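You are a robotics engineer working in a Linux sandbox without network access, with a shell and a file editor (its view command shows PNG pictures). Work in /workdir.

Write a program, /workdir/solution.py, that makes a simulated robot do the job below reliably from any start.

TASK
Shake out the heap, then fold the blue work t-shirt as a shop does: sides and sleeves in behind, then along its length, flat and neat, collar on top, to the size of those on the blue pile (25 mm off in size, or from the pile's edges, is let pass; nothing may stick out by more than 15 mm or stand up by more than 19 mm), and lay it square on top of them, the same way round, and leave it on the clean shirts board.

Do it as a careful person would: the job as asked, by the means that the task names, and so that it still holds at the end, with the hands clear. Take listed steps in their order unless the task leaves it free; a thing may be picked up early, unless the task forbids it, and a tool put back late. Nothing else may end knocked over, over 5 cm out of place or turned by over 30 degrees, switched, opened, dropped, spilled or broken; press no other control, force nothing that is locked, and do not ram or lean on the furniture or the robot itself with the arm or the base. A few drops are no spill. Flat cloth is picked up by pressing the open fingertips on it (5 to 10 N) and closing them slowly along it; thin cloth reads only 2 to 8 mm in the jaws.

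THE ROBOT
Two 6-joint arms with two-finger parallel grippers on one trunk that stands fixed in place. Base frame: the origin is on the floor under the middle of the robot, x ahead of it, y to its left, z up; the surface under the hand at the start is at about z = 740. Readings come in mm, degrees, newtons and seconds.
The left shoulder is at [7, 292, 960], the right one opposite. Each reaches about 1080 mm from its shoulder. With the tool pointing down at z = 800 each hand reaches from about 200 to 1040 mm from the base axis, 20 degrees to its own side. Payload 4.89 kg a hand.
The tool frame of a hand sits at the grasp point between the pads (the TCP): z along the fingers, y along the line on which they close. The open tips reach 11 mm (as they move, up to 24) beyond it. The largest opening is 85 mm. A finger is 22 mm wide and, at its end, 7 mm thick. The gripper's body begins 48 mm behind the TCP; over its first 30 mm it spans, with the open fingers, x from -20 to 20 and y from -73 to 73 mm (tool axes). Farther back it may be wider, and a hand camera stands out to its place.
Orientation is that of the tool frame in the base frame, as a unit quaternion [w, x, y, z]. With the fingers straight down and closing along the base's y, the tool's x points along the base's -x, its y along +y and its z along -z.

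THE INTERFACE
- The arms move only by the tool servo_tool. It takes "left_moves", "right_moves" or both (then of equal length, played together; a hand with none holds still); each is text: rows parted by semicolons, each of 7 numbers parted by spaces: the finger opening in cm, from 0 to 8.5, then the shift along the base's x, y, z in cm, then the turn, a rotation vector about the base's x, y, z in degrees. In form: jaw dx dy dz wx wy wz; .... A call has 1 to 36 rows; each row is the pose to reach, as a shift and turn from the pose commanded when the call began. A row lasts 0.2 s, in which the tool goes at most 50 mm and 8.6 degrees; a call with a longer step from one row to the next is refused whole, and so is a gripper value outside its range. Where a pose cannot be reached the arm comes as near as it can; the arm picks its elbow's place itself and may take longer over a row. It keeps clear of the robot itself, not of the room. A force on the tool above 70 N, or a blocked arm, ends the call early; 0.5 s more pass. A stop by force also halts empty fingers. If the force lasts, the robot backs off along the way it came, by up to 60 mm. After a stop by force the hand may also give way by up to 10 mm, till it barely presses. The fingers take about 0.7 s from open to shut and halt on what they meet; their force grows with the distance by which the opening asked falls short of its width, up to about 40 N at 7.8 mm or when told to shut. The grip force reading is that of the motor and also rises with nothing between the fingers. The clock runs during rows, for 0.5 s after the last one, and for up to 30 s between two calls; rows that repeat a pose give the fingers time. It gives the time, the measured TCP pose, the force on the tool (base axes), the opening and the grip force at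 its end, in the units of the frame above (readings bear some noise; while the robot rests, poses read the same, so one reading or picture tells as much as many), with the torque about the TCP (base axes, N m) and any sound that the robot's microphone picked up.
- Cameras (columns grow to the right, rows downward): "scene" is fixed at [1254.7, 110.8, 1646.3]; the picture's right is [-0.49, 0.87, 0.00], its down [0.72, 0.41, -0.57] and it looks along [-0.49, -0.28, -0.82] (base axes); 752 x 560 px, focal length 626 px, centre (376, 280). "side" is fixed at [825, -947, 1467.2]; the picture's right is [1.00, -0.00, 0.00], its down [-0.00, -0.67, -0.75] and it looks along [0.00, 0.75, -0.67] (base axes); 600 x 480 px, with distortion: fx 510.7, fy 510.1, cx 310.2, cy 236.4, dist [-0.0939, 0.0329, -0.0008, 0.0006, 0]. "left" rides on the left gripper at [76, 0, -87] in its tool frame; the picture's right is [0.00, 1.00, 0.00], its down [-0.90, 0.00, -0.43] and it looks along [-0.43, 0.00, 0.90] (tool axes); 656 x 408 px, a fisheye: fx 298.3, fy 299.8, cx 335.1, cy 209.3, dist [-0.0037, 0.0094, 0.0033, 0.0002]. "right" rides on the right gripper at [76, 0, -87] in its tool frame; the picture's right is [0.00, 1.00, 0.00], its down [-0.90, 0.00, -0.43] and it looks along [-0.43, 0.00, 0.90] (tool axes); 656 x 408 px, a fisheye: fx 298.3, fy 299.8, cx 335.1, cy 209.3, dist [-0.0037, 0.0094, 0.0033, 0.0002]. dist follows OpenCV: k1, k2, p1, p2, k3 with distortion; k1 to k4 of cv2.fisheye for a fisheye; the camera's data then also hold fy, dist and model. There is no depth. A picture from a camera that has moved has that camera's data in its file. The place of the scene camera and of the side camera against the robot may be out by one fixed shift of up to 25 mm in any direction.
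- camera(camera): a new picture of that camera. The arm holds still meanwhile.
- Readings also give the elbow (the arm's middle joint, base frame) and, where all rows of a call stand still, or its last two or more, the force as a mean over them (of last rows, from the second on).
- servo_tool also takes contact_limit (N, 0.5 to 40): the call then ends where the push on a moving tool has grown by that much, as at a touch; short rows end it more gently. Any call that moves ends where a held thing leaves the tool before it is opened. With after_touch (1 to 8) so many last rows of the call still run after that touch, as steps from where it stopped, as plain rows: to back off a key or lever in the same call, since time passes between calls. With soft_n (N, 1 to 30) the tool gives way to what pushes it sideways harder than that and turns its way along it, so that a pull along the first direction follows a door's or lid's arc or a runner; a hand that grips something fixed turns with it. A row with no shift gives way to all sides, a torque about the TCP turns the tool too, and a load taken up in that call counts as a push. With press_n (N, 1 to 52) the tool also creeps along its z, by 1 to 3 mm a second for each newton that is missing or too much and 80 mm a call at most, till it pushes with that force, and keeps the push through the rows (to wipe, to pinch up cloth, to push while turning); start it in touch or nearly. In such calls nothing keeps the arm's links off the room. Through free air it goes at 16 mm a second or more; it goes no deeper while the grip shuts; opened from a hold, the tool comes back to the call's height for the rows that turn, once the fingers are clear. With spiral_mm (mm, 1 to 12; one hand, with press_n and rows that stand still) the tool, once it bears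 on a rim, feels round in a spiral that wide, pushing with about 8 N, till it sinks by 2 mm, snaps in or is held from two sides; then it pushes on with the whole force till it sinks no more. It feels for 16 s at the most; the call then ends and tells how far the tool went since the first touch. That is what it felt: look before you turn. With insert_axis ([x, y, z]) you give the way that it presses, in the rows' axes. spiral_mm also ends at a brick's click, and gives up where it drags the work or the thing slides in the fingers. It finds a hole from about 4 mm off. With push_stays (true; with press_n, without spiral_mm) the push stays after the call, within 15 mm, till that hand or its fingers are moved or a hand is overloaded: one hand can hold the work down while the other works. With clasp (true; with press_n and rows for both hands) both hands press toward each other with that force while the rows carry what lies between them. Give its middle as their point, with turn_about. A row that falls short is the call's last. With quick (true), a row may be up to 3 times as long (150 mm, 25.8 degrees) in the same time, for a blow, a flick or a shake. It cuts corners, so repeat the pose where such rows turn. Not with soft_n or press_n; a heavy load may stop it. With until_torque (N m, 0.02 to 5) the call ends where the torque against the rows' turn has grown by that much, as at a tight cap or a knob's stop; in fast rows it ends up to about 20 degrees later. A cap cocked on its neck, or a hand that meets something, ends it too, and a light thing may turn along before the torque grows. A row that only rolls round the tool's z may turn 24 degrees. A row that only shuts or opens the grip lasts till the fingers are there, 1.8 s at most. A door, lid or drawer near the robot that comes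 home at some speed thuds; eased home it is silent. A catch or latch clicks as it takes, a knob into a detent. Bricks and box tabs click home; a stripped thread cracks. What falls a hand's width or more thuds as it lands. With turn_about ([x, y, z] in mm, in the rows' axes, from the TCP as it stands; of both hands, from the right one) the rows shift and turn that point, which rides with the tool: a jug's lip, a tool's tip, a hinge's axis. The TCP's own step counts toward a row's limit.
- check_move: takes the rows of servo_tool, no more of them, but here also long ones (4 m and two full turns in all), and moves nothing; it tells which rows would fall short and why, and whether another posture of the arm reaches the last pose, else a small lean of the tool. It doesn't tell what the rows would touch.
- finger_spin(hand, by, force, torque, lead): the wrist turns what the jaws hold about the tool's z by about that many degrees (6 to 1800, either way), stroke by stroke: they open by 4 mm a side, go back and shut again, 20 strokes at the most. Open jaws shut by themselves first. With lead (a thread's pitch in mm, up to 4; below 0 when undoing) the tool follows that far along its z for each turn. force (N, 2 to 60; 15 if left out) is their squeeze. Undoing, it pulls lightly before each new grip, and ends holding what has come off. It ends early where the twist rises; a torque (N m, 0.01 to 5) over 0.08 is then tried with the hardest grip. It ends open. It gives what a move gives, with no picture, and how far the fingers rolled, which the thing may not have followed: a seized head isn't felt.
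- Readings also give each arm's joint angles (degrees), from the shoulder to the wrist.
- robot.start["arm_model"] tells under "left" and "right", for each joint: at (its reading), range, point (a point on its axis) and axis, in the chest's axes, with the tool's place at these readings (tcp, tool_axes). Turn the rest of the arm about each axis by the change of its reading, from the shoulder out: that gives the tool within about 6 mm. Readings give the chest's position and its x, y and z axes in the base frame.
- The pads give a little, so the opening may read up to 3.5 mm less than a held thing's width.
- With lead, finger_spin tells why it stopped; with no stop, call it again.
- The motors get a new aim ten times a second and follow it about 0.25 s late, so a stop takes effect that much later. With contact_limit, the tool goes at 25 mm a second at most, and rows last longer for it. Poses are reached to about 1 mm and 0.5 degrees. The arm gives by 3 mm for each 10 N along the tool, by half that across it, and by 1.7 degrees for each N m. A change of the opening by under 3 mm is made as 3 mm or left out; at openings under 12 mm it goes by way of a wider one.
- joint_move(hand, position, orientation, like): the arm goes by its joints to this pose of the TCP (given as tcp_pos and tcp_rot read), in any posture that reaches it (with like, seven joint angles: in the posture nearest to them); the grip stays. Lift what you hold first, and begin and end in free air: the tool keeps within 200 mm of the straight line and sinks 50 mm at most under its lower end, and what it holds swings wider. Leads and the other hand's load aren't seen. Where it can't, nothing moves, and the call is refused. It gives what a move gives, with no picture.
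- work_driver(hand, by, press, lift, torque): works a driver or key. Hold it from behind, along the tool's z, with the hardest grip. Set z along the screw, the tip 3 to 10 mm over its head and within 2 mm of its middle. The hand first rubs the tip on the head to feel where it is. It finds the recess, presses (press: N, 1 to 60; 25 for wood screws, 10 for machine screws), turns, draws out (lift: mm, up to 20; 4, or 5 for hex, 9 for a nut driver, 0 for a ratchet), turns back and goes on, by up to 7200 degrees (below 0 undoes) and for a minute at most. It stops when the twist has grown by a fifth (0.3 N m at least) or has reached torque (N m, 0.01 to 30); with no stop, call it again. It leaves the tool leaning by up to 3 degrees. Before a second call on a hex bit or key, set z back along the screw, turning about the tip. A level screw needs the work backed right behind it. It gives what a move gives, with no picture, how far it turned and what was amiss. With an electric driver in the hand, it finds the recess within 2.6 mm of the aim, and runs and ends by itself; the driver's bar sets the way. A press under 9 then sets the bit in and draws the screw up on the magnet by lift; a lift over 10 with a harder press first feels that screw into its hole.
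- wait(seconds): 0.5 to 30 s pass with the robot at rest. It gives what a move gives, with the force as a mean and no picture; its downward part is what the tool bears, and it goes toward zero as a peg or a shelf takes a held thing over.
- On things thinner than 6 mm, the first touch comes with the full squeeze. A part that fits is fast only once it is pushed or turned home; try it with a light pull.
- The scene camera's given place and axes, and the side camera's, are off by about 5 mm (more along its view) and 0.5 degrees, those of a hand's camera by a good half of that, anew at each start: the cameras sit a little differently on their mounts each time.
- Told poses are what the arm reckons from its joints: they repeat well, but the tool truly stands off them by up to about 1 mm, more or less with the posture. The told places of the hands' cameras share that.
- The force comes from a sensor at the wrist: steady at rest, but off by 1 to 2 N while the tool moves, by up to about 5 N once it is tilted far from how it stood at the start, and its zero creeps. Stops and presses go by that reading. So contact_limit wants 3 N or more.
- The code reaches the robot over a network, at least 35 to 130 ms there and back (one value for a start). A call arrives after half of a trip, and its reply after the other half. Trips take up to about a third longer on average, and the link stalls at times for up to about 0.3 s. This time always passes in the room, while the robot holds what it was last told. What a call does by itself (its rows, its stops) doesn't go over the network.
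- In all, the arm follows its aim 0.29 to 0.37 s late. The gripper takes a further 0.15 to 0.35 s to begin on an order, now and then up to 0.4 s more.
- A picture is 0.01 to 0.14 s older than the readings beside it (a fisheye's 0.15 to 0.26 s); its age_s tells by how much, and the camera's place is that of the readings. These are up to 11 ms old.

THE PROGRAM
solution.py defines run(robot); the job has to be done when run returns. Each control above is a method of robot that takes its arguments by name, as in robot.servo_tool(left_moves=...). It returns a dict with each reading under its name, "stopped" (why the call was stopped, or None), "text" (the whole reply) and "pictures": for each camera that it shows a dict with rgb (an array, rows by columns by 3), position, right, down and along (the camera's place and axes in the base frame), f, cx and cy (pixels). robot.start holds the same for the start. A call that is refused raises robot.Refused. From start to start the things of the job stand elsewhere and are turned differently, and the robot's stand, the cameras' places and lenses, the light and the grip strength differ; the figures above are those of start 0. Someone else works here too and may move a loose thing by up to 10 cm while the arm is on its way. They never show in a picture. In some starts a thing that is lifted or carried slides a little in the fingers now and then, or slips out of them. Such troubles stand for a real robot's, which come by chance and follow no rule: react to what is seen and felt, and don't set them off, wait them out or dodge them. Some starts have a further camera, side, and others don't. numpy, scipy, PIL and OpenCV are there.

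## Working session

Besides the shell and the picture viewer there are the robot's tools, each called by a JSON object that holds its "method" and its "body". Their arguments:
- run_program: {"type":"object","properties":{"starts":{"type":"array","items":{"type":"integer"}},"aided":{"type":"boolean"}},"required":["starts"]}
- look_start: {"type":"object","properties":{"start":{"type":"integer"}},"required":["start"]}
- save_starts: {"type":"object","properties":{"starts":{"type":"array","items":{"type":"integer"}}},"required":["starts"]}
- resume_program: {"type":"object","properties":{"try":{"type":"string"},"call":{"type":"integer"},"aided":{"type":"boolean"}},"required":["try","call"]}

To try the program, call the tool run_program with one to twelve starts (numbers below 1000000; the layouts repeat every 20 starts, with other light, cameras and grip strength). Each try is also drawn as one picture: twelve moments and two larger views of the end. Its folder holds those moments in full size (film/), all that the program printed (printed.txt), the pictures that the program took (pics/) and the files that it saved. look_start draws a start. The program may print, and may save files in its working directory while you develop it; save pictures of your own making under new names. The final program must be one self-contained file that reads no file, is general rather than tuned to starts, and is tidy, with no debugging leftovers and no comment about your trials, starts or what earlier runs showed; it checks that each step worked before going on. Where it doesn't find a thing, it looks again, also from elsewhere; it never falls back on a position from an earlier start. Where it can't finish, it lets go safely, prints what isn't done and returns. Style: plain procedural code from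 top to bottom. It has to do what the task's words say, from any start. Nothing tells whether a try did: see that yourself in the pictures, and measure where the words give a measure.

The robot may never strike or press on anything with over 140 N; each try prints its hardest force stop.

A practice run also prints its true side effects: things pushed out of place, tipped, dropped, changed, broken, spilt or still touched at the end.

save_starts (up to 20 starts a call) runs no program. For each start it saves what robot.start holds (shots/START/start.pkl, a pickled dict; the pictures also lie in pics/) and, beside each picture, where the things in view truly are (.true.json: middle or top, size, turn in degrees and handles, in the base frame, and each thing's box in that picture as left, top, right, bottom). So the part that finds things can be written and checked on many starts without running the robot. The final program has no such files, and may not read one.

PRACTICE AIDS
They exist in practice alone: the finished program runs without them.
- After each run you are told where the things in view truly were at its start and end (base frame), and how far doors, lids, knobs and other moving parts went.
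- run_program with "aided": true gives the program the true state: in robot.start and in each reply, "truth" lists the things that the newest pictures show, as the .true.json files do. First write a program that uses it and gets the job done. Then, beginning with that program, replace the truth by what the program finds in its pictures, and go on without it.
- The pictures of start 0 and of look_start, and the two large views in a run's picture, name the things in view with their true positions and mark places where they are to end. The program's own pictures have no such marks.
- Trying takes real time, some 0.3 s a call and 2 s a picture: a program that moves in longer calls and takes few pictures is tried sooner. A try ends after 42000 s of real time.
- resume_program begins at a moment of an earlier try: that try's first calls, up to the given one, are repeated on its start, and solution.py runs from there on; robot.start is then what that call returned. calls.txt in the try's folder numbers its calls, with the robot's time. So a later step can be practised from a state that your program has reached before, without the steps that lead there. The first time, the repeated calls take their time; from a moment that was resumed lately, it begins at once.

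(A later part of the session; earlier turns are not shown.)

```bash
cd /workdir; sed -n 1,420p dev/prog.py
```

```text
"""Shake out a heaped t-shirt, fold it as a shop does and lay it on the folded pile.

Lengths are in mm and angles in degrees, all in the base frame.
"""
from types import SimpleNamespace

import cv2
import numpy as np
from scipy import ndimage
from scipy.optimize import least_squares
from scipy.spatial.transform import Rotation

HANDS = ("left", "right")
SIDE = {"left": 1, "right": -1}
OTHER = {"left": "right", "right": "left"}
X, Y, Z = np.eye(3)
TABLE = 740.0

# The arms: first joint, reach of upper arm and forearm, fingertips beyond the TCP.
BASE = {hand: np.array([60.0, 420.0 * SIDE[hand], 960.0]) for hand in HANDS}
REACH = 805.0
TIP = 24.0
DOWN = np.diag([-1.0, 1.0, -1.0])

# The cut of the shirt, as (across from its middle, down from the collar).
OUTLINE = np.array([(0, 13), (25, 11.5), (45, 8), (60, 4), (75, -5), (90, 8), (110, 18), (210, 62)])
HALF_HEM, SHIRT_LENGTH, DIAGONAL = 237.0, 688.0, 740.0
COLLAR_TIPS = 14.0     # too thin to show in a folded shirt's outline
BOARD = np.array([300.0, 390.0])

# With its sides folded in, the shirt is to lie in a lane with this heading from hem to collar,
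# the fold across it at this y: both hands then reach all the way from there to the pile.
LANE_YAW, FOLD_Y = 82.0, 355.0
TAPER = 30.0           # the hem is folded narrower, so that it stays hidden under the chest

# Pictures are redrawn as maps of the table with this grid.
CELL = 2.5
CORNER = np.array([480.0, -760.0])
GRID = (CORNER + CELL * np.moveaxis(np.mgrid[:308, :608], 0, -1)).astype(np.float32)

PINCH = 36.0      # opening from which flat cloth is pinched; half of it ends up in the jaws
PATIENCE = 720.0  # seconds after which the shirt is not spread out anew

S = SimpleNamespace()   # the robot, its last reply and what has been measured so far


class Setback(Exception):
    """A step did not work out."""


class Slip(Setback):
    """A hand has lost the cloth."""


class Unseen(Setback):
    """The pictures do not show what is looked for."""


# ---------------------------------------------------------------- geometry

def vec(*values):
    return np.array(values, float)


def unit(v):
    return v / max(np.linalg.norm(v), 1e-9)


def heading(angle):
    return vec(np.cos(np.radians(angle)), np.sin(np.radians(angle)))


def azimuth(v):
    return np.degrees(np.arctan2(v[1], v[0]))


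def wrap(angle):
    return (angle + 180) % 360 - 180


def left_of(v):
    return vec(-v[1], v[0])


def axes_of(angle):
    """The directions along and across a heading, as columns."""
    return np.c_[heading(angle), left_of(heading(angle))]


def turn(x, y, z):
    return cv2.Rodrigues(np.radians(vec(x, y, z)))[0]


# ---------------------------------------------------------------- arms

def spot(x, y, height, az=0.0, lean=(0, 0), jaw=0.0):
    """A waypoint: the fingertips' place and height over the table, the heading across the
    jaws, the tool's lean towards x and y, and the opening."""
    return vec(x, y, height, az, lean[0], lean[1], jaw)


def changed(base, shift=(0, 0, 0), jaw=None):
    return np.r_[base[:3] + shift, base[3:6], base[6] if jaw is None else jaw]


def stretch(hand, tcp, axes):
    """How far upper arm and forearm have to reach for this tool pose."""
    z = axes[:, 2]
    wrist = tcp - 242 * z - BASE[hand]
    offset = np.degrees(np.arcsin(134 / max(np.hypot(wrist[0], wrist[1]), 135)))
    out = heading(azimuth(wrist) + SIDE[hand] * offset)
    wrist = wrist - 100 * unit(vec(-z[2] * out[0], -z[2] * out[1], z[:2] @ out))
    return np.hypot(wrist[:2] @ out, wrist[2])


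def leaning_pose(way, lean):
    axes = turn(lean[1], -lean[0], 0) @ turn(0, 0, way[3]) @ DOWN
    return way[:3] + TABLE * Z - TIP * axes[:, 2], axes


def needed_lean(hand, way, towards, most):
    """The least further lean in this direction with which the hand reaches the waypoint."""
    def reaches(angle):
        return stretch(hand, *leaning_pose(way, way[4:6] + angle * towards)) < REACH
    if reaches(0):
        return 0.0
    low, high = 0.0, most
    if not reaches(high):
        return None
    while high - low > 0.3:
        middle = (low + high) / 2
        low, high = (low, middle) if reaches(middle) else (middle, high)
    return high


def tool_pose(hand, way):
    """The pose for a waypoint: a far one is reached by leaning outward, or nearly reached."""
    outward = unit(way[:2] - BASE[hand][:2])
    most = max(np.interp(way[2], (0, 300, 900), (50, 80, 115)) - way[4:6] @ outward, 0)
    for short in range(0, 30, 2):
        near = changed(way, np.r_[-short * outward, 0])
        lean = needed_lean(hand, near, outward, most)
        if lean is not None:
            return leaning_pose(near, way[4:6] + lean * outward)
    raise Setback(f"a place is out of the {hand} hand's reach")


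def measured(hand):
    w, x, y, z = S.last[hand + "_tcp_rot"]
    return vec(*S.last[hand + "_tcp_pos"]), Rotation.from_quat([x, y, z, w]).as_matrix()


def here(hand):
    """The waypoint at which the hand stands."""
    tcp, axes = measured(hand)
    tips = tcp + TIP * axes[:, 2] - TABLE * Z
    lean = np.degrees(np.arccos(np.clip(-axes[2, 2], -1, 1))) * unit(axes[:2, 2])
    az = azimuth(-(turn(-lean[1], lean[0], 0) @ axes)[:, 0])
    outward = azimuth(tips - BASE[hand])
    return spot(*tips, outward + wrap(az - outward), lean, S.jaw[hand])


def holds(hand):
    return S.jaw[hand] == 0 and S.last[hand + "_width"] > 0.8


def check_hold(hands):
    for hand in hands:
        if not holds(hand):
            raise Slip(f"the {hand} hand lost the cloth")


def send(rows, **options):
    """Play rows of (opening, shift, turn) for one hand or both."""
    moves = {hand + "_moves": "; ".join(
        " ".join(f"{value:.3f}" for value in (row[0] / 10, *row[1:4] / 10, *row[4:]))
        for row in np.array(rows[hand], float)) for hand in rows}
    try:
        S.last = S.robot.servo_tool(**moves, **options)
    except S.robot.Refused as refusal:
        note("REFUSED", refusal)  # DBG
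        S.last = {**S.robot.wait(seconds=0.5), "stopped": "refused"}
    for hand in rows:
        S.jaw[hand] = rows[hand][-1][0]
    log(options)  # DBG
    stop = S.last["stopped"] or ""
    if "limit" in stop or "blocked" in stop:
        raise Setback("a hand met something hard")


def sample(paths, step):
    """Tool poses along the hands' paths, a row apart, and the leg that each belongs to."""
    spin = 8.3 if step <= 48 else min(24.0, step / 4)
    poses = {hand: [(*measured(hand), S.jaw[hand])] for hand in paths}
    start = {hand: here(hand) for hand in paths}
    legs = [0]
    for leg in range(max(map(len, paths.values()))):
        goal = {hand: path[min(leg, len(path) - 1)] for hand, path in paths.items()}
        span = max(max(np.linalg.norm((goal[hand] - start[hand])[:3]) / step,
                       np.linalg.norm((goal[hand] - start[hand])[3:6]) / spin) for hand in paths)
        count = max(1, int(np.ceil(span)))
        for share in np.arange(1, count + 1) / count:
            aim = {hand: tool_pose(hand, start[hand] + share * (goal[hand] - start[hand]))
                   for hand in paths}
            jump = {hand: (aim[hand][0] - poses[hand][-1][0], np.degrees(
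                cv2.Rodrigues(aim[hand][1] @ poses[hand][-1][1].T)[0].ravel())) for hand in paths}
            parts = max(1, *(int(np.ceil(max(np.linalg.norm(shift) / (49 if step <= 48 else 140),
                                             np.linalg.norm(angle) / (8.5 if step <= 48 else 25))))
                             for shift, angle in jump.values()))
            for hand, (shift, angle) in jump.items():
                tcp, axes, _ = poses[hand][-1]
                poses[hand] += [(tcp + shift * k / parts, turn(*angle * k / parts) @ axes,
                                 goal[hand][6]) for k in range(1, parts + 1)]
            legs += [leg] * parts
        start = goal
    return poses, legs


def move(step=45.0, rest=0, **paths):
    """Take the hands through their waypoints together, at `step` mm a row at most."""
    carrying = [hand for hand in HANDS if holds(hand) and not any(way[6] for way in paths.get(hand, ()))]
    for _ in range(5):
        poses, legs = sample(paths, step)
        whole = len(legs) <= 37
        rows = {}
        for hand, ((tcp0, axes0, _), *ahead) in poses.items():
            ahead = (ahead + ahead[-1:] * rest)[:36]
            turns = Rotation.from_matrix([axes @ axes0.T for _, axes, _ in ahead])
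            rows[hand] = [(jaw, *tcp - tcp0, *angle) for (tcp, _, jaw), angle
                          in zip(ahead, turns.as_rotvec(degrees=True))]
        send(rows, **({"quick": True} if step > 48 else {}))
        check_hold(carrying)
        off = sum(np.linalg.norm(vec(*(pose[0] for pose in poses[hand])) - measured(hand)[0], axis=1)
                  for hand in paths)
        if whole and off[-1] < 25 and not S.last["stopped"]:
            return
        leg = legs[min(int(off[:37].argmin()) + 1, len(legs) - 1)]
        paths = {hand: path[min(leg, len(path) - 1):] for hand, path in paths.items()}
    raise Setback("an arm did not get to its place")


def work_jaws(openings, **options):
    """Step each hand's fingers through its openings; the hair of a shift keeps each row short."""
    send({hand: [(opening, *0.6 * (k % 2 - 0.5) * measured(hand)[1][:, 0], 0, 0, 0)
                 for k, opening in enumerate(openings[hand])] for hand in openings}, **options)


def shake(hands, depth):
    send({hand: [(0, 0, 0, -depth * low, 0, 0, 0) for low in (1, 0, 1, 0, 0, 0)] for hand in hands},
         quick=True)
    check_hold(hands)


def let_go(*hands, opening=40.0, back=45.0):
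    """Open the fingers and draw them straight out of the cloth."""
    send({hand: [(opening, 0, 0, 0, 0, 0, 0)] + [(opening, *-back * share * measured(hand)[1][:, 2], 0, 0, 0)
                                                  for share in (0.25, 0.6, 1)] for hand in hands})


def pinch_spot(hand, place, az, opening=PINCH, tilt=0.0, level=0.0):
    """Both fingertips just over cloth at this level; the tool may only tilt across the jaws."""
    across = heading(az) * np.sign(heading(az) @ (place - BASE[hand][:2]))
    way = spot(*place, level + 4 - 0.0011 * opening ** 2, az, tilt * across, opening)
    lean = needed_lean(hand, changed(way, 20 * Z), across, 36 - tilt)
    if lean is None:
        raise Setback(f"the cloth is out of the {hand} hand's reach")
    tilt += lean
    return spot(*place, way[2] + 11 * abs(np.sin(np.radians(tilt))), az, tilt * across, opening)


def pinch(**grips):
    """Pinch flat cloth; each grip begins with a place and the heading of the ridge."""
    down = {hand: pinch_spot(hand, *grip) for hand, grip in grips.items()}
    move(70, **{hand: [changed(way, up * Z) for up in (80, 30, 8, 0)] for hand, way in down.items()})
    for _ in range(2):
        steps = round(max(way[6] for way in down.values()) / 6) - 1
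        work_jaws({hand: [way[6], *np.linspace(way[6], 13, steps)] for hand, way in down.items()}, press_n=7)
        send({hand: [(0, 0, 0, up, 0, 0, 0) for up in (-0.4, 0, -0.4, 0, 1, 2.2, 3.5)] for hand in down})
        down = {hand: way for hand, way in down.items() if not holds(hand)}
        if not down:
            return
        move(**{hand: [changed(way, 15 * Z, jaw=0), changed(way, 16 * Z), changed(way, 17 * Z),
                       changed(way, 18 * Z), way] for hand, way in down.items()})
    raise Setback("the fingers did not catch the cloth")


# ---------------------------------------------------------------- seeing

def redraw(picture, points):
    """The colours that a hand camera's picture has at these points of the room."""
    seen = (np.float32(points) - np.float32(picture["position"])) @ np.float32(picture["frame"]).T
    x, y, z = np.moveaxis(seen, -1, 0)
    radius = np.hypot(x, y) + 1e-6
    angle = np.arctan2(radius, z)
    scale = angle * np.polyval(np.float32([*picture["dist"][::-1], 1]), angle * angle) / radius
    columns, rows = picture["cx"] + picture["f"] * x * scale, picture["cy"] + picture["fy"] * y * scale
    return np.float32(cv2.remap(np.ascontiguousarray(picture["rgb"]), np.float32(columns),
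                                np.float32(rows), cv2.INTER_LINEAR))


def blur(values, radius):
    return cv2.GaussianBlur(values, (0, 0), radius)


def relative(rgb):
    """Colours taken relative to the bright, plain table or wall behind things."""
    some = rgb[::4, ::4].reshape(-1, 3)
    light = some.min(axis=1)
    return rgb / np.maximum(np.median(some[light >= 0.6 * np.percentile(light, 90)], axis=0), 1)


def colours(picture, height=0.0):
    """A picture as a map of the level plane at this height over the table."""
    return relative(redraw(picture, np.dstack([GRID, np.full(GRID.shape[:2], TABLE + height, np.float32)])))


def corrected(picture, error):
    """The picture with its camera set right for this error of its mount (mm, tenths of degrees)."""
    return {**picture, "position": picture["position"] + error[:3] @ picture["frame"],
            "frame": turn(*error[3:] / 10) @ picture["frame"]}


def photo(hand):
    reply = S.robot.camera(camera=hand)
    log("photo " + hand, reply)  # DBG
    picture = reply["pictures"][hand]
    frame = vec(picture["right"], picture["down"], picture["along"])
    return corrected({**picture, "frame": frame}, S.mount[hand])


def blueness(tone):
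    return (tone[..., 2] - tone[..., 0]) / (tone[..., 2] + tone[..., 0] + 0.1)


def cloth_in(tone):
    """Where the blue cloth is; the arms' light blue caps are brighter than it."""
    blue = blueness(tone) > 0.135
    caps = cv2.morphologyEx(np.uint8((blueness(tone) > 0.2) & (tone[..., 1] > 1.05)),
                            cv2.MORPH_OPEN, np.ones((5, 5), np.uint8))
    return blue & (cv2.dilate(caps, np.ones((15, 15), np.uint8)) == 0) & (tone[..., 2] > 0.2)


def patches(mask, least=4000.0):
    """The mask's connected patches with their holes filled, largest first."""
    mask = cv2.morphologyEx(np.uint8(mask), cv2.MORPH_OPEN, np.ones((3, 3), np.uint8))
    rims = cv2.findContours(mask, cv2.RETR_EXTERNAL, cv2.CHAIN_APPROX_NONE)[0]
    rims = sorted((rim for rim in rims if cv2.contourArea(rim) * CELL ** 2 > least),
                  key=cv2.contourArea, reverse=True)
    return [cv2.drawContours(np.zeros_like(mask), [rim], 0, 1, -1) > 0 for rim in rims]


def area(mask):
    return np.count_nonzero(mask) * CELL ** 2


def rim_of(patch):
    rim = max(cv2.findContours(np.uint8(patch), cv2.RETR_EXTERNAL, cv2.CHAIN_APPROX_NONE)[0], key=len)
    return CORNER + CELL * rim[:, 0, ::-1]


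def depth_map(patch):
    """How far inside the patch each cell lies; below zero outside."""
    inside, outside = (cv2.distanceTransform(np.uint8(part), cv2.DIST_L2, 5) for part in (patch, ~patch))
    return CELL * np.where(patch, inside - 0.5, 0.5 - outside)


def read(values, points):
    cells = np.moveaxis((np.asarray(points) - CORNER) / CELL, -1, 0)
    return ndimage.map_coordinates(values, cells, order=1, mode="nearest")


def mount_error(pictures, patch, level):
    """The error of a camera's mount that makes its views of the pile's top agree."""
    greys = [np.log(colours(picture, level).mean(axis=-1) + 0.04) for picture in pictures]
    greys = [np.uint8(np.clip(128 + 250 * (blur(grey, 1) - blur(grey, 12)), 0, 255)) for grey in greys]
    marks = cv2.goodFeaturesToTrack(greys[0], 25, 0.1, 6, mask=np.uint8(depth_map(patch) > 30))
    if marks is None:
        return np.zeros(6)
    rays = []
    for picture, grey in zip(pictures, greys):
        cells = cv2.calcOpticalFlowPyrLK(greys[0], grey, marks, None, winSize=(15, 15), maxLevel=1)[0]
        ray = np.c_[CORNER + CELL * cells[:, 0, ::-1], np.full(len(cells), TABLE + level)] - picture["position"]
        rays.append(ray / np.linalg.norm(ray, axis=1, keepdims=True) @ picture["frame"].T)

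    def misfit(error):
        views = [corrected(picture, error) for picture in pictures]
        eyes = vec(*(view["position"] for view in views))[:, None, :, None]
        ways = vec(*(ray @ view["frame"] for ray, view in zip(rays, views)))
        sideways = np.eye(3) - ways[..., None] * ways[..., None, :]
        places = np.linalg.solve(sideways.sum(axis=0), (sideways @ eyes).sum(axis=0))
        return np.r_[(sideways @ (places - eyes)).ravel(), error]

    fit = least_squares(misfit, np.zeros(6), loss="soft_l1", f_scale=1.5)
    note("mount", fit.x.round(1), np.abs(fit.fun[:-6]).mean().round(2), len(marks))  # DBG
    return fit.x if np.abs(fit.fun[:-6]).mean() < 0.6 and np.abs(fit.x).max() < 10 else np.zeros(6)


def weave(picture):
    """A picture of the cloth's fine grain, and of where there is lit cloth."""
    tone = relative(np.float32(picture["rgb"]))
    grey, soft = np.log(tone.mean(axis=-1) + 0.04), blur(tone, 1)
    cloth = ndimage.binary_fill_holes((blueness(soft) > 0.12) & (soft[..., 2] > 0.4))
    cloth = cv2.erode(np.float32(cloth), np.ones((7, 7)))
    grain = np.tanh((blur(grey, 0.7) - blur(grey, 2.5)) / 0.015)
    return {**picture, "rgb": np.dstack([grain * cloth, cloth])}


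def relief(pictures, middle, yaw, size, levels):
    """The unbroken cloth surface within a rectangle: its points, and at each of them the level
    at which the pictures agree. None if they agree on too little of it."""
    along, across = np.meshgrid(*(np.arange(-side / 2, side / 2, 1.5) for side in size), indexing="ij")
    plane = middle + along[..., None] * heading(yaw) + across[..., None] * left_of(heading(yaw))
    weaves = [weave(picture) for picture in pictures]
    agreement = []
    for level in levels:
        points = np.dstack([plane, np.full(along.shape, TABLE + level)])
        grain, cloth = np.moveaxis([redraw(picture, points) for picture in weaves], -1, 0)
        power = (grain ** 2).sum(axis=0)
        agreement.append(blur(grain.sum(axis=0) ** 2 - power, 5)
                         / (blur((cloth.sum(axis=0) - 1).clip(0) * power, 5) + 0.1))
```

```bash
cd /workdir; sed -n 420,830p dev/prog.py
```

```text
                         / (blur((cloth.sum(axis=0) - 1).clip(0) * power, 5) + 0.1))
    heights = levels[np.argmax(agreement, axis=0)]
    parts = ndimage.label((np.max(agreement, axis=0) > 0.35)
                          & (ndimage.morphological_gradient(heights, 3) <= 4))[0]
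    surface = parts == np.bincount(parts[parts > 0], minlength=2)[1:].argmax() + 1
    heights = ndimage.grey_opening(np.where(surface, heights, np.median(heights)), 7)
    chart(np.where(surface, heights, np.nan))  # DBG
    return (plane[surface], heights[surface]) if surface.mean() > 0.25 else None


def close_views(hand, middle, yaw, height):
    """Four pictures from this height above a folded shirt."""
    ahead = -SIDE[hand] * heading(yaw)
    pictures = []
    for along, across in ((15, -55), (15, 55), (-125, 55), (-125, -55)):
        place = middle + along * ahead + across * left_of(ahead)
        move(75, rest=2, **{hand: [spot(*place, height, azimuth(ahead), jaw=85)]})
        pictures.append(photo(hand))
    return pictures


def see_relief(hand, middle, yaw, size, levels):
    """Measure a folded shirt's surface, from nearer by if the first pictures do not show it."""
    for height in (210, 170):
        found = relief(close_views(hand, middle, yaw, levels.mean() + height), middle, yaw, size, levels)
        if found:
            return found
    raise Unseen("the pictures do not show the cloth's height")


def over_table(y):
    """A waypoint from which a hand's camera overlooks the table at y."""
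    return spot(S.edge + 20, y, 440, 0, (20, 0), 85)


def see_shirt(overhang=-3.0, **views):
    """Go to the hands' lookouts and return the shirt's patch and the colour map."""
    move(75, rest=2, **{hand: [over_table(y)] for hand, y in views.items()})
    for _ in range(2):
        maps = [colours(photo(hand)) for hand in views]
        nearer = np.abs(GRID[..., 1:] - vec(*views.values())).argmin(axis=-1)
        tone = np.where(nearer[..., None] == 0, maps[0], maps[-1])
        on_table = (GRID[..., 0] > S.edge + 3) | (GRID[..., 0] > S.edge - overhang) & (tone[..., 2] > 0.55)
        found = patches(cloth_in(tone) & on_table & (GRID[..., 1] > S.clear))
        if found:
            show(tone, found[0])  # DBG
            return found[0], tone
        move(75, rest=2, **{hand: [changed(over_table(y), 60 * Z)] for hand, y in views.items()})
    raise Unseen("the shirt is not in sight")


def corner_of(patch, towards):
    """A place just inside a corner of the patch that lies far in this direction and is sharp."""
    points, rim = GRID[patch].astype(float), rim_of(patch)
    corner = rim[(rim @ towards - 500 * read(blur(np.float32(patch), 10), rim)).argmax()]
    place = corner + 22 * unit(points[np.linalg.norm(points - corner, axis=1) < 70].mean(axis=0) - corner)
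    place[0] = max(place[0], S.edge + 28)
    mark(place)  # DBG
    return place


def lowest_in(picture, axis):
    """The lowest end of the cloth that hangs round the upright line through `axis`: where the
    camera's ray to it crosses the upright plane through that line."""
    eye = picture["position"]
    side = np.r_[left_of(unit(axis - eye[:2])), 0]
    rise, across = CELL * np.mgrid[-20:100, -70:71]
    points = np.r_[axis, eye[2]] + rise[..., None] * Z + across[..., None] * side
    tone = blur(relative(redraw(picture, points)), 0.8)
    cloth = (tone[..., 2] > 1.14 * tone[..., 0] + 0.008) & (tone[..., 0] < 0.4)
    found = [patch for patch in patches(cloth, 1200) if rise[patch].max() > 40]
    glance(tone, found)  # DBG
    if not found:
        return None
    cloth = np.any(found, axis=0)
    band = cloth & (rise <= rise[cloth].min() + 22)
    parts = ndimage.label(band)[0]
    end = points[parts == parts[band][0]]
    return vec(*end[:, :2].mean(axis=0), end[:, 2].min())


def find_collar(patch):
    """Fit neck and shoulders to the left end of the patch's rim: the collar's middle and the way
    down the shirt. None if they fit no better than they would a straight edge."""
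    across = np.linspace(-130, 130, 41)
    shape = np.c_[np.interp(np.abs(across), *OUTLINE.T), across]
    depth, rim = depth_map(patch), rim_of(patch)

    def misfit(middle, angle):
        return read(depth, middle[..., None, :] + shape @ axes_of(angle).T)

    def error(middle, angle):
        return np.minimum(np.abs(misfit(middle, angle)), 15).mean(axis=-1) + 15 * (middle[..., 1] < S.hem_y + 400)

    guesses = []
    for angle in range(-150, -27, 3):
        middles = np.vstack([rim - dip * heading(angle) for dip in (11, 14)])
        errors = error(middles, angle)
        guesses.append((errors.min(), *middles[errors.argmin()], angle))
    fits = [least_squares(lambda p: misfit(p[:2], p[2]), guess[1:], loss="soft_l1", diff_step=1e-3, max_nfev=15).x
            for guess in sorted(guesses)[:12]]
    fit = min(fits, key=lambda p: error(p[:2], p[2]))
    note("collar", fit.round(), "error", round(error(fit[:2], fit[2]), 2))  # DBG
    mark(*(fit[:2] + shape @ axes_of(fit[2]).T), size=0)  # DBG
    if error(fit[:2], fit[2]) > 3.2 or heading(fit[2])[1] > -0.4:
        return None
    return SimpleNamespace(middle=fit[:2], axis=heading(fit[2]))


def near_side(axis):
    """The direction across the shirt that points to the robot."""
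    return left_of(axis) * np.sign(axis[1])


def shoulder_grip(patch, collar, widest):
    """A grip just inside the near shoulder's edge, at most this far from the shirt's middle."""
    side = near_side(collar.axis)
    for across in np.arange(widest, 85, -10):
        down = np.interp(across, *OUTLINE.T) + np.arange(-45.0, 46)
        line = collar.middle + across * side + down[:, None] * collar.axis
        inside = read(np.float32(patch), np.vstack([line, line[-1] + 22 * side])) > 0.5
        place = line[inside[:-1].argmax()] + 18 * collar.axis
        if not inside[0] and inside[-2:].all() and place[0] > S.edge + 22:
            mark(place)  # DBG
            return place, azimuth(collar.axis)
    return None


def find_hem_corner(patch, collar):
    """The near corner of the hem, with the directions along the hem and up the side."""
    middle, axis = collar.middle, collar.axis
    rim = rim_of(patch)
    corner = rim[(rim @ (axis + near_side(axis))).argmax()]
    if not 0.85 < np.linalg.norm(corner - middle) / SHIRT_LENGTH < 1.18:
        return None
    ahead = (rim - corner) @ (axis - near_side(axis))
    gap = np.linalg.norm(rim - corner, axis=1)
    lines = []
    for part in (ahead > 0, ahead < 0):
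        points = rim[part & (gap > 30) & (gap < 150)]
        if len(points) < 15:
            return None
        dx, dy, x, y = cv2.fitLine(np.float32(points), cv2.DIST_HUBER, 0, 0.01, 0.01).ravel()
        lines.append((vec(x, y), vec(dx, dy) * np.sign(vec(dx, dy) @ (vec(x, y) - corner))))
    (on_hem, hem), (on_side, side) = lines
    if abs(hem @ side) > 0.5:
        return None
    meet = on_hem + hem * np.linalg.solve(np.c_[hem, -side], on_side - on_hem)[0]
    flaw = max(np.linalg.norm(meet - corner) - 10, 0) + abs(
        np.linalg.norm(meet - middle) - np.hypot(HALF_HEM, SHIRT_LENGTH)) / 2
    note("hem corner", corner.round(), meet.round(), "hem", round(azimuth(hem)), "side", round(azimuth(side)), "from collar", round(np.linalg.norm(meet - middle)), "flaw", round(flaw))  # DBG
    mark(meet, meet + 100 * hem, meet + 100 * side)  # DBG
    return SimpleNamespace(seen=corner, place=meet, hem=hem, side=side, flaw=flaw)


def print_on(patch, tone):
    """The middle of the white print on the shirt's front, if it is in view."""
    white = (depth_map(patch) > 15) & (blueness(tone) < 0.1) & (tone[..., 0] > 0.9)
    return GRID[white].mean(axis=0) if area(white) > 400 else None


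def lies_under(hand, place, az):
    """Whether cloth has stayed on the table at the place from which the hand has lifted some."""
    along, across = np.mgrid[-8:15:2, -5:26:2]
    points = place + along[..., None] * heading(az) - across[..., None] * left_of(heading(az))
    picture = photo(hand)
    tone = redraw({**picture, "rgb": relative(np.float32(picture["rgb"]))},
                  np.dstack([points, np.full(along.shape, TABLE)]))
    note("under", (blueness(tone) > 0.135).mean().round(2), np.percentile(blueness(tone), [10, 30, 50, 90]).round(2))  # DBG
    return np.mean(blueness(tone) > 0.135) > 0.72


def patch_on_wood(tone, start):
    """The blue patch that has the wooden board round it."""
    wood = (blueness(tone) < -0.12) & (tone[..., 0] > 0.8) & (GRID[..., 0] > start)
    beside_wood = cv2.dilate(np.uint8(wood), np.ones((9, 9), np.uint8)) > 0
    found = patches(cloth_in(tone) & (GRID[..., 0] > start))
    touch = [np.count_nonzero(patch & beside_wood) for patch in found]
    return found[int(np.argmax(touch))] if found and max(touch) >= 30 else None


def box_of(patch, yaw):
    """Middle, heading (the one nearest to `yaw`), length and width of a patch's rectangle."""
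    middle, size, angle = cv2.minAreaRect(np.float32(rim_of(patch)))
    quarters = round(wrap(yaw - angle) / 90)
    length, width = size[::-1] if quarters % 2 else size
    return SimpleNamespace(middle=vec(*middle), yaw=wrap(angle + 90 * quarters),
                           length=length + CELL / 2, width=width + CELL / 2)


def follow(patch, origin, axis, levels):
    """Slice a patch across at these distances from an origin. Returns the direction and offset of
    the line through the slices' middles, and their ends to the left and right of it."""
    points = GRID[patch] - origin
    for _ in range(3):
        slices = [points[np.abs(points @ axis - level) < 4] @ left_of(axis) for level in levels]
        if not all(map(len, slices)):
            raise Setback("a shirt's outline is too short")
        left, right = vec(*map(np.max, slices)) + CELL / 2, vec(*map(np.min, slices)) - CELL / 2
        drift, offset = np.polyfit(levels, (left + right) / 2, 1)
        axis = unit(axis + drift * left_of(axis))
    return axis, offset, left, right


def pile_from_above(picture, height, length=None):
    """The rectangle of the pile's top at this height, headed towards its collar, and its print.
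    It is measured from the fold end, for at the other one the shirt on the table may adjoin."""
    tone = colours(picture, height)
    near = np.linalg.norm(GRID - S.pile.middle, axis=-1) < 140
    found = [patch for patch in patches(cloth_in(tone) & (tone[..., 2] > 0.55), 60000)
             if patch[near].mean() > 0.45]
    if not found:
        return None
    patch = found[0]
    show(tone, patch)  # DBG
    box = box_of(patch & ((GRID - S.pile.middle) @ heading(S.pile.yaw) < 130), S.pile.yaw)
    end = box.middle - box.length / 2 * heading(box.yaw)
    axis, offset = follow(patch, end, heading(box.yaw), np.arange(45, 290, 10))[:2]
    along, across = ((GRID[patch] - end) @ axes_of(azimuth(axis))).T
    box.yaw, box.width = azimuth(axis), np.ptp(across) + 1
    box.length = length or np.ptp(along) + 1 + COLLAR_TIPS
    box.middle = end + offset * left_of(axis) + (along.min() - 4 + box.length / 2) * axis
    box.picture, box.patch, box.print = picture, patch, print_on(patch, tone)
    note("pile", round(height), box.middle.round(1), round(box.yaw, 1), round(box.length), round(box.width), box.print)  # DBG
    return box


def see_pile(height, length=None):
    """Look down on the pile, if need be from a second place, and return its rectangle."""
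    x, y = S.pile.middle
    for back, up in ((0, 0), (50, 70)):
        move(75, rest=2, left=[over_table(400)], right=[spot(min(x - 20, 900) - back, y - 45, 410 + up, 90, jaw=85)])
        box = pile_from_above(photo("right"), height, length)
        if box:
            return box
    raise Unseen("the pile is not in sight")


def find_edge(tone):
    """The x at which the table begins."""
    bare = (tone.min(axis=-1) > 0.6)[:, np.abs(GRID[0, :, 1]) < 450].mean(axis=1) > 0.4
    return float(GRID[bare.argmax(), 0, 0])


def survey():
    """Look the table over for its near edge and the pile; returns the picture."""
    for up in (0, 80):
        move(75, rest=2, left=[spot(560, 480, 440 + up, 0, (20, 0), 85)],
             right=[spot(560, -150, 460 + up, 0, (18, 0), 85)])
        picture = photo("right")
        tone = colours(picture)
        S.edge = find_edge(tone)
        pile = patch_on_wood(tone, S.edge + 3)
        if pile is not None:
            show(tone, pile)  # DBG
            S.pile = box_of(pile, 0)
            return picture
    raise Unseen("the pile is not in sight")


def measure_pile():
    """Measure the pile: its height, its rectangle and the room that it leaves. The views of it
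    from three sides also tell how the right camera sits on its mount."""
    overview = survey()
    pile = see_pile(35)
    pictures = [pile.picture, overview] + close_views("right", pile.middle, pile.yaw, 260)
    S.mount["right"] = mount_error(pictures[:2] + pictures[4:], pile.patch, 40)
    pictures = [corrected(picture, S.mount["right"]) for picture in pictures]
    region = pile.middle, pile.yaw, (240, 180), np.arange(0.0, 120, 2)
    level = np.median((relief(pictures[2:], *region) or see_relief("right", *region))[1])
    S.rim, S.top = level - 7, level + 8
    S.pile = pile_from_above(pictures[0], S.rim) or see_pile(S.rim)
    S.size = vec(S.pile.length, S.pile.width)
    S.chest = S.pile.width + TAPER / 5
    S.clear = S.pile.middle[1] + np.abs(heading(S.pile.yaw)) @ BOARD / 2 + 14
    S.hem_y = max(-90.0, S.clear + 30)
    S.outline = S.rim, np.zeros(3)
    note("edge", S.edge, "top", S.top, "clear", S.clear)  # DBG


# ---------------------------------------------------------------- shaking out

def radial(hand, place):
    return azimuth(place - BASE[hand][:2])


def grab_heap(patch):
    """Take a handful from the middle of the heap, deeper at each try; returns the hand."""
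    depth = blur(depth_map(patch), 8)
    inner = GRID[depth > 0.6 * depth.max()]
    place = inner[(np.linalg.norm(inner - GRID[patch].mean(axis=0), axis=1)
                   + 2 * np.maximum(inner[:, 0] - S.edge - 350, 0)).argmin()]
    hand = "right" if np.linalg.norm(place - BASE["right"][:2]) < 990 else "left"
    place = place + 0.07 * (measured(hand)[0][:2] - (110, 0) - place)
    mark(place)  # DBG
    aside = {OTHER[hand]: [over_table(-500 * SIDE[hand])]}
    for height in (75, 45):
        move(70, **aside, **{hand: [spot(*place, up, radial(hand, place), jaw=40)
                                    for up in (180, height + 15, height)]})
        work_jaws({hand: [0] * 5})
        if holds(hand):
            return hand
    pinch(**{hand: (place, radial(hand, place), 50)})
    return hand


def pinch_near_corner(patch):
    """Take a near corner: one of the hem with the right hand, or with the left one a sleeve's,
    which lies further from where the hem was laid down. Returns the hand."""
    towards, hem_reach = (180, 415) if holds("right") else ((220, 180, 140)[S.setbacks // 2 % 3], 520)
    place = corner_of(patch, heading(towards))
    hand = "left" if np.linalg.norm(place - (S.edge + 467, S.hem_y)) > hem_reach else "right"
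    if np.linalg.norm(place - BASE[hand][:2]) > 1030:
        hand = OTHER[hand]
    if holds("right"):
        let_go("right", opening=85)
    move(75, **{hand: [over_table(place[1])], OTHER[hand]: [over_table(-560 * SIDE[hand] + 120)]})
    pinch(**{hand: (place, radial(hand, place), 50)})
    return hand


def hanging(hand, height):
    """A waypoint from which the shirt hangs over the table where the other hand gets at it."""
    return spot(S.edge + 60, 100 * SIDE[hand], height, -45 * SIDE[hand])


def facing(hand, place, angle, back, up):
    """A waypoint with the open hand level and pointing at this place, from the hand's own side."""
    az = -SIDE[hand] * angle
    return spot(*place[:2] - back * heading(az), place[2] - TABLE + up, az, 90 * heading(az), 85)


def side_view(hand, place):
    """A waypoint from which the hand's camera sees this place from well to the side."""
    return changed(facing(hand, place, 48, 0, 50), (45, 200 * SIDE[hand], 0))


def sight(hand, axis):
    """The place of the hand's camera and the hanging shirt's lowest end as seen from there."""
    picture = photo(hand)
    return picture["position"], lowest_in(picture, axis)


def take_lowest(hand, drop):
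    """Shake the shirt from the other hand, and take the end that then hangs lowest, expected
    `drop` below it. Returns the distance between the hands."""
    holder = OTHER[hand]
    top = hanging(holder, min(drop + 260, 930))
    end = vec(*top[:2], TABLE + top[2] - drop)
    move(65, **{holder: [top], hand: [changed(side_view(hand, end), (0, 70 * SIDE[hand], 0))]})
    shake([holder], 120)
    bite, depth = 22, 20
    for _ in range(6):
        lift = np.clip(TABLE + 190 - end[2], 0, 940 - top[2])
        top, end = changed(top, lift * Z), vec(*top[:2], max(end[2] + lift, TABLE + 150))
        move(60, rest=2, **{holder: [top], hand: [side_view(hand, end)]})
        first_eye, first = sight(hand, end[:2])
        if first is None or abs(first[2] - end[2] - 25) > 65:
            end[2] = end[2] + 120 if first is None else first[2] - 15
            continue
        move(65, rest=2, **{hand: [facing(hand, first, 35, 170, 55)]})
        eye, second = sight(hand, first[:2])
        if second is None:
            continue
        share = np.linalg.solve(np.c_[second - eye, first_eye - first][:2], (first_eye - eye)[:2])[0]
        end = eye + np.clip(share, 0.6, 1.5) * (second - eye)
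        end[2] = max(end[2], TABLE + 140)
        note("end", end.round(), "share", round(share, 2))  # DBG
        move(40, **{hand: [facing(hand, end, 35, back, bite) for back in (90, -depth)]})
        peek(hand)  # DBG
        work_jaws({hand: [0] * 5})
        if holds(hand):
            return np.linalg.norm(here(hand)[:3] - here(holder)[:3])
        move(**{hand: [changed(here(hand), jaw=85), facing(hand, end, 35, 170, 24)]})
        bite, depth = bite + 10, 70 - depth
    raise Setback("the shirt's lowest end could not be taken")


def hand_over(hand, length):
    """This hand raises its end of the shirt while the other lowers its own and lets go."""
    giver = OTHER[hand]
    ways = [changed(hanging(hand, 430), (0, -80 * SIDE[hand], 0)), hanging(hand, 640)]
    move(65, **{hand: ways, giver: [spot(S.edge + 60, way[1] + 0.63 * length * SIDE[giver], way[2] + up * length,
                                         -60 * SIDE[giver]) for way, up in zip(ways, (0.55, -0.35))]})
    let_go(giver, opening=85, back=70)


def lay_down(span):
    """Stretch the shirt between the hands, shake it, draw it up over the table's edge and lower
    it. The hands end without tension between them, or it would jump when let go."""
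    def both(*points):
        return {hand: [spot(S.edge + x + lead * (hand == "right"), S.hem_y + gap * (hand == "left"),
                            height, -90 * SIDE[hand]) for x, lead, gap, height in points] for hand in HANDS}

    ways = both((0, 0, span, 590))
    apart = 0.07 * abs(here("left")[2] - here("right")[2])
    for hand in HANDS:
        first = changed(here(hand), max(90 - here(hand)[2], 0) * Z)
        ways[hand][:0] = first, changed((first + ways[hand][0]) / 2, apart * SIDE[hand] * Y)
    move(60, **ways)
    shake(HANDS, 80)
    peek("scene")  # DBG
    tension = (S.last["right_wrist_force"][1] - S.last["left_wrist_force"][1]) / 2
    slack = span - np.clip(5 * (tension - 1), 0, 70)
    move(45, **both((-35, 0, span, 560), (-35, 0, span, 400), (220, 10, span, 220),
                    (420, 40, (span + slack) / 2, 100), (425, 42, slack, 30)))


def shake_out(holder, drop):
    """Lift the shirt, which will hang about `drop` long, and pass it from hand to hand by its
    lowest end until it is held by opposite corners. Lay it down so; the right hand keeps hold."""
```

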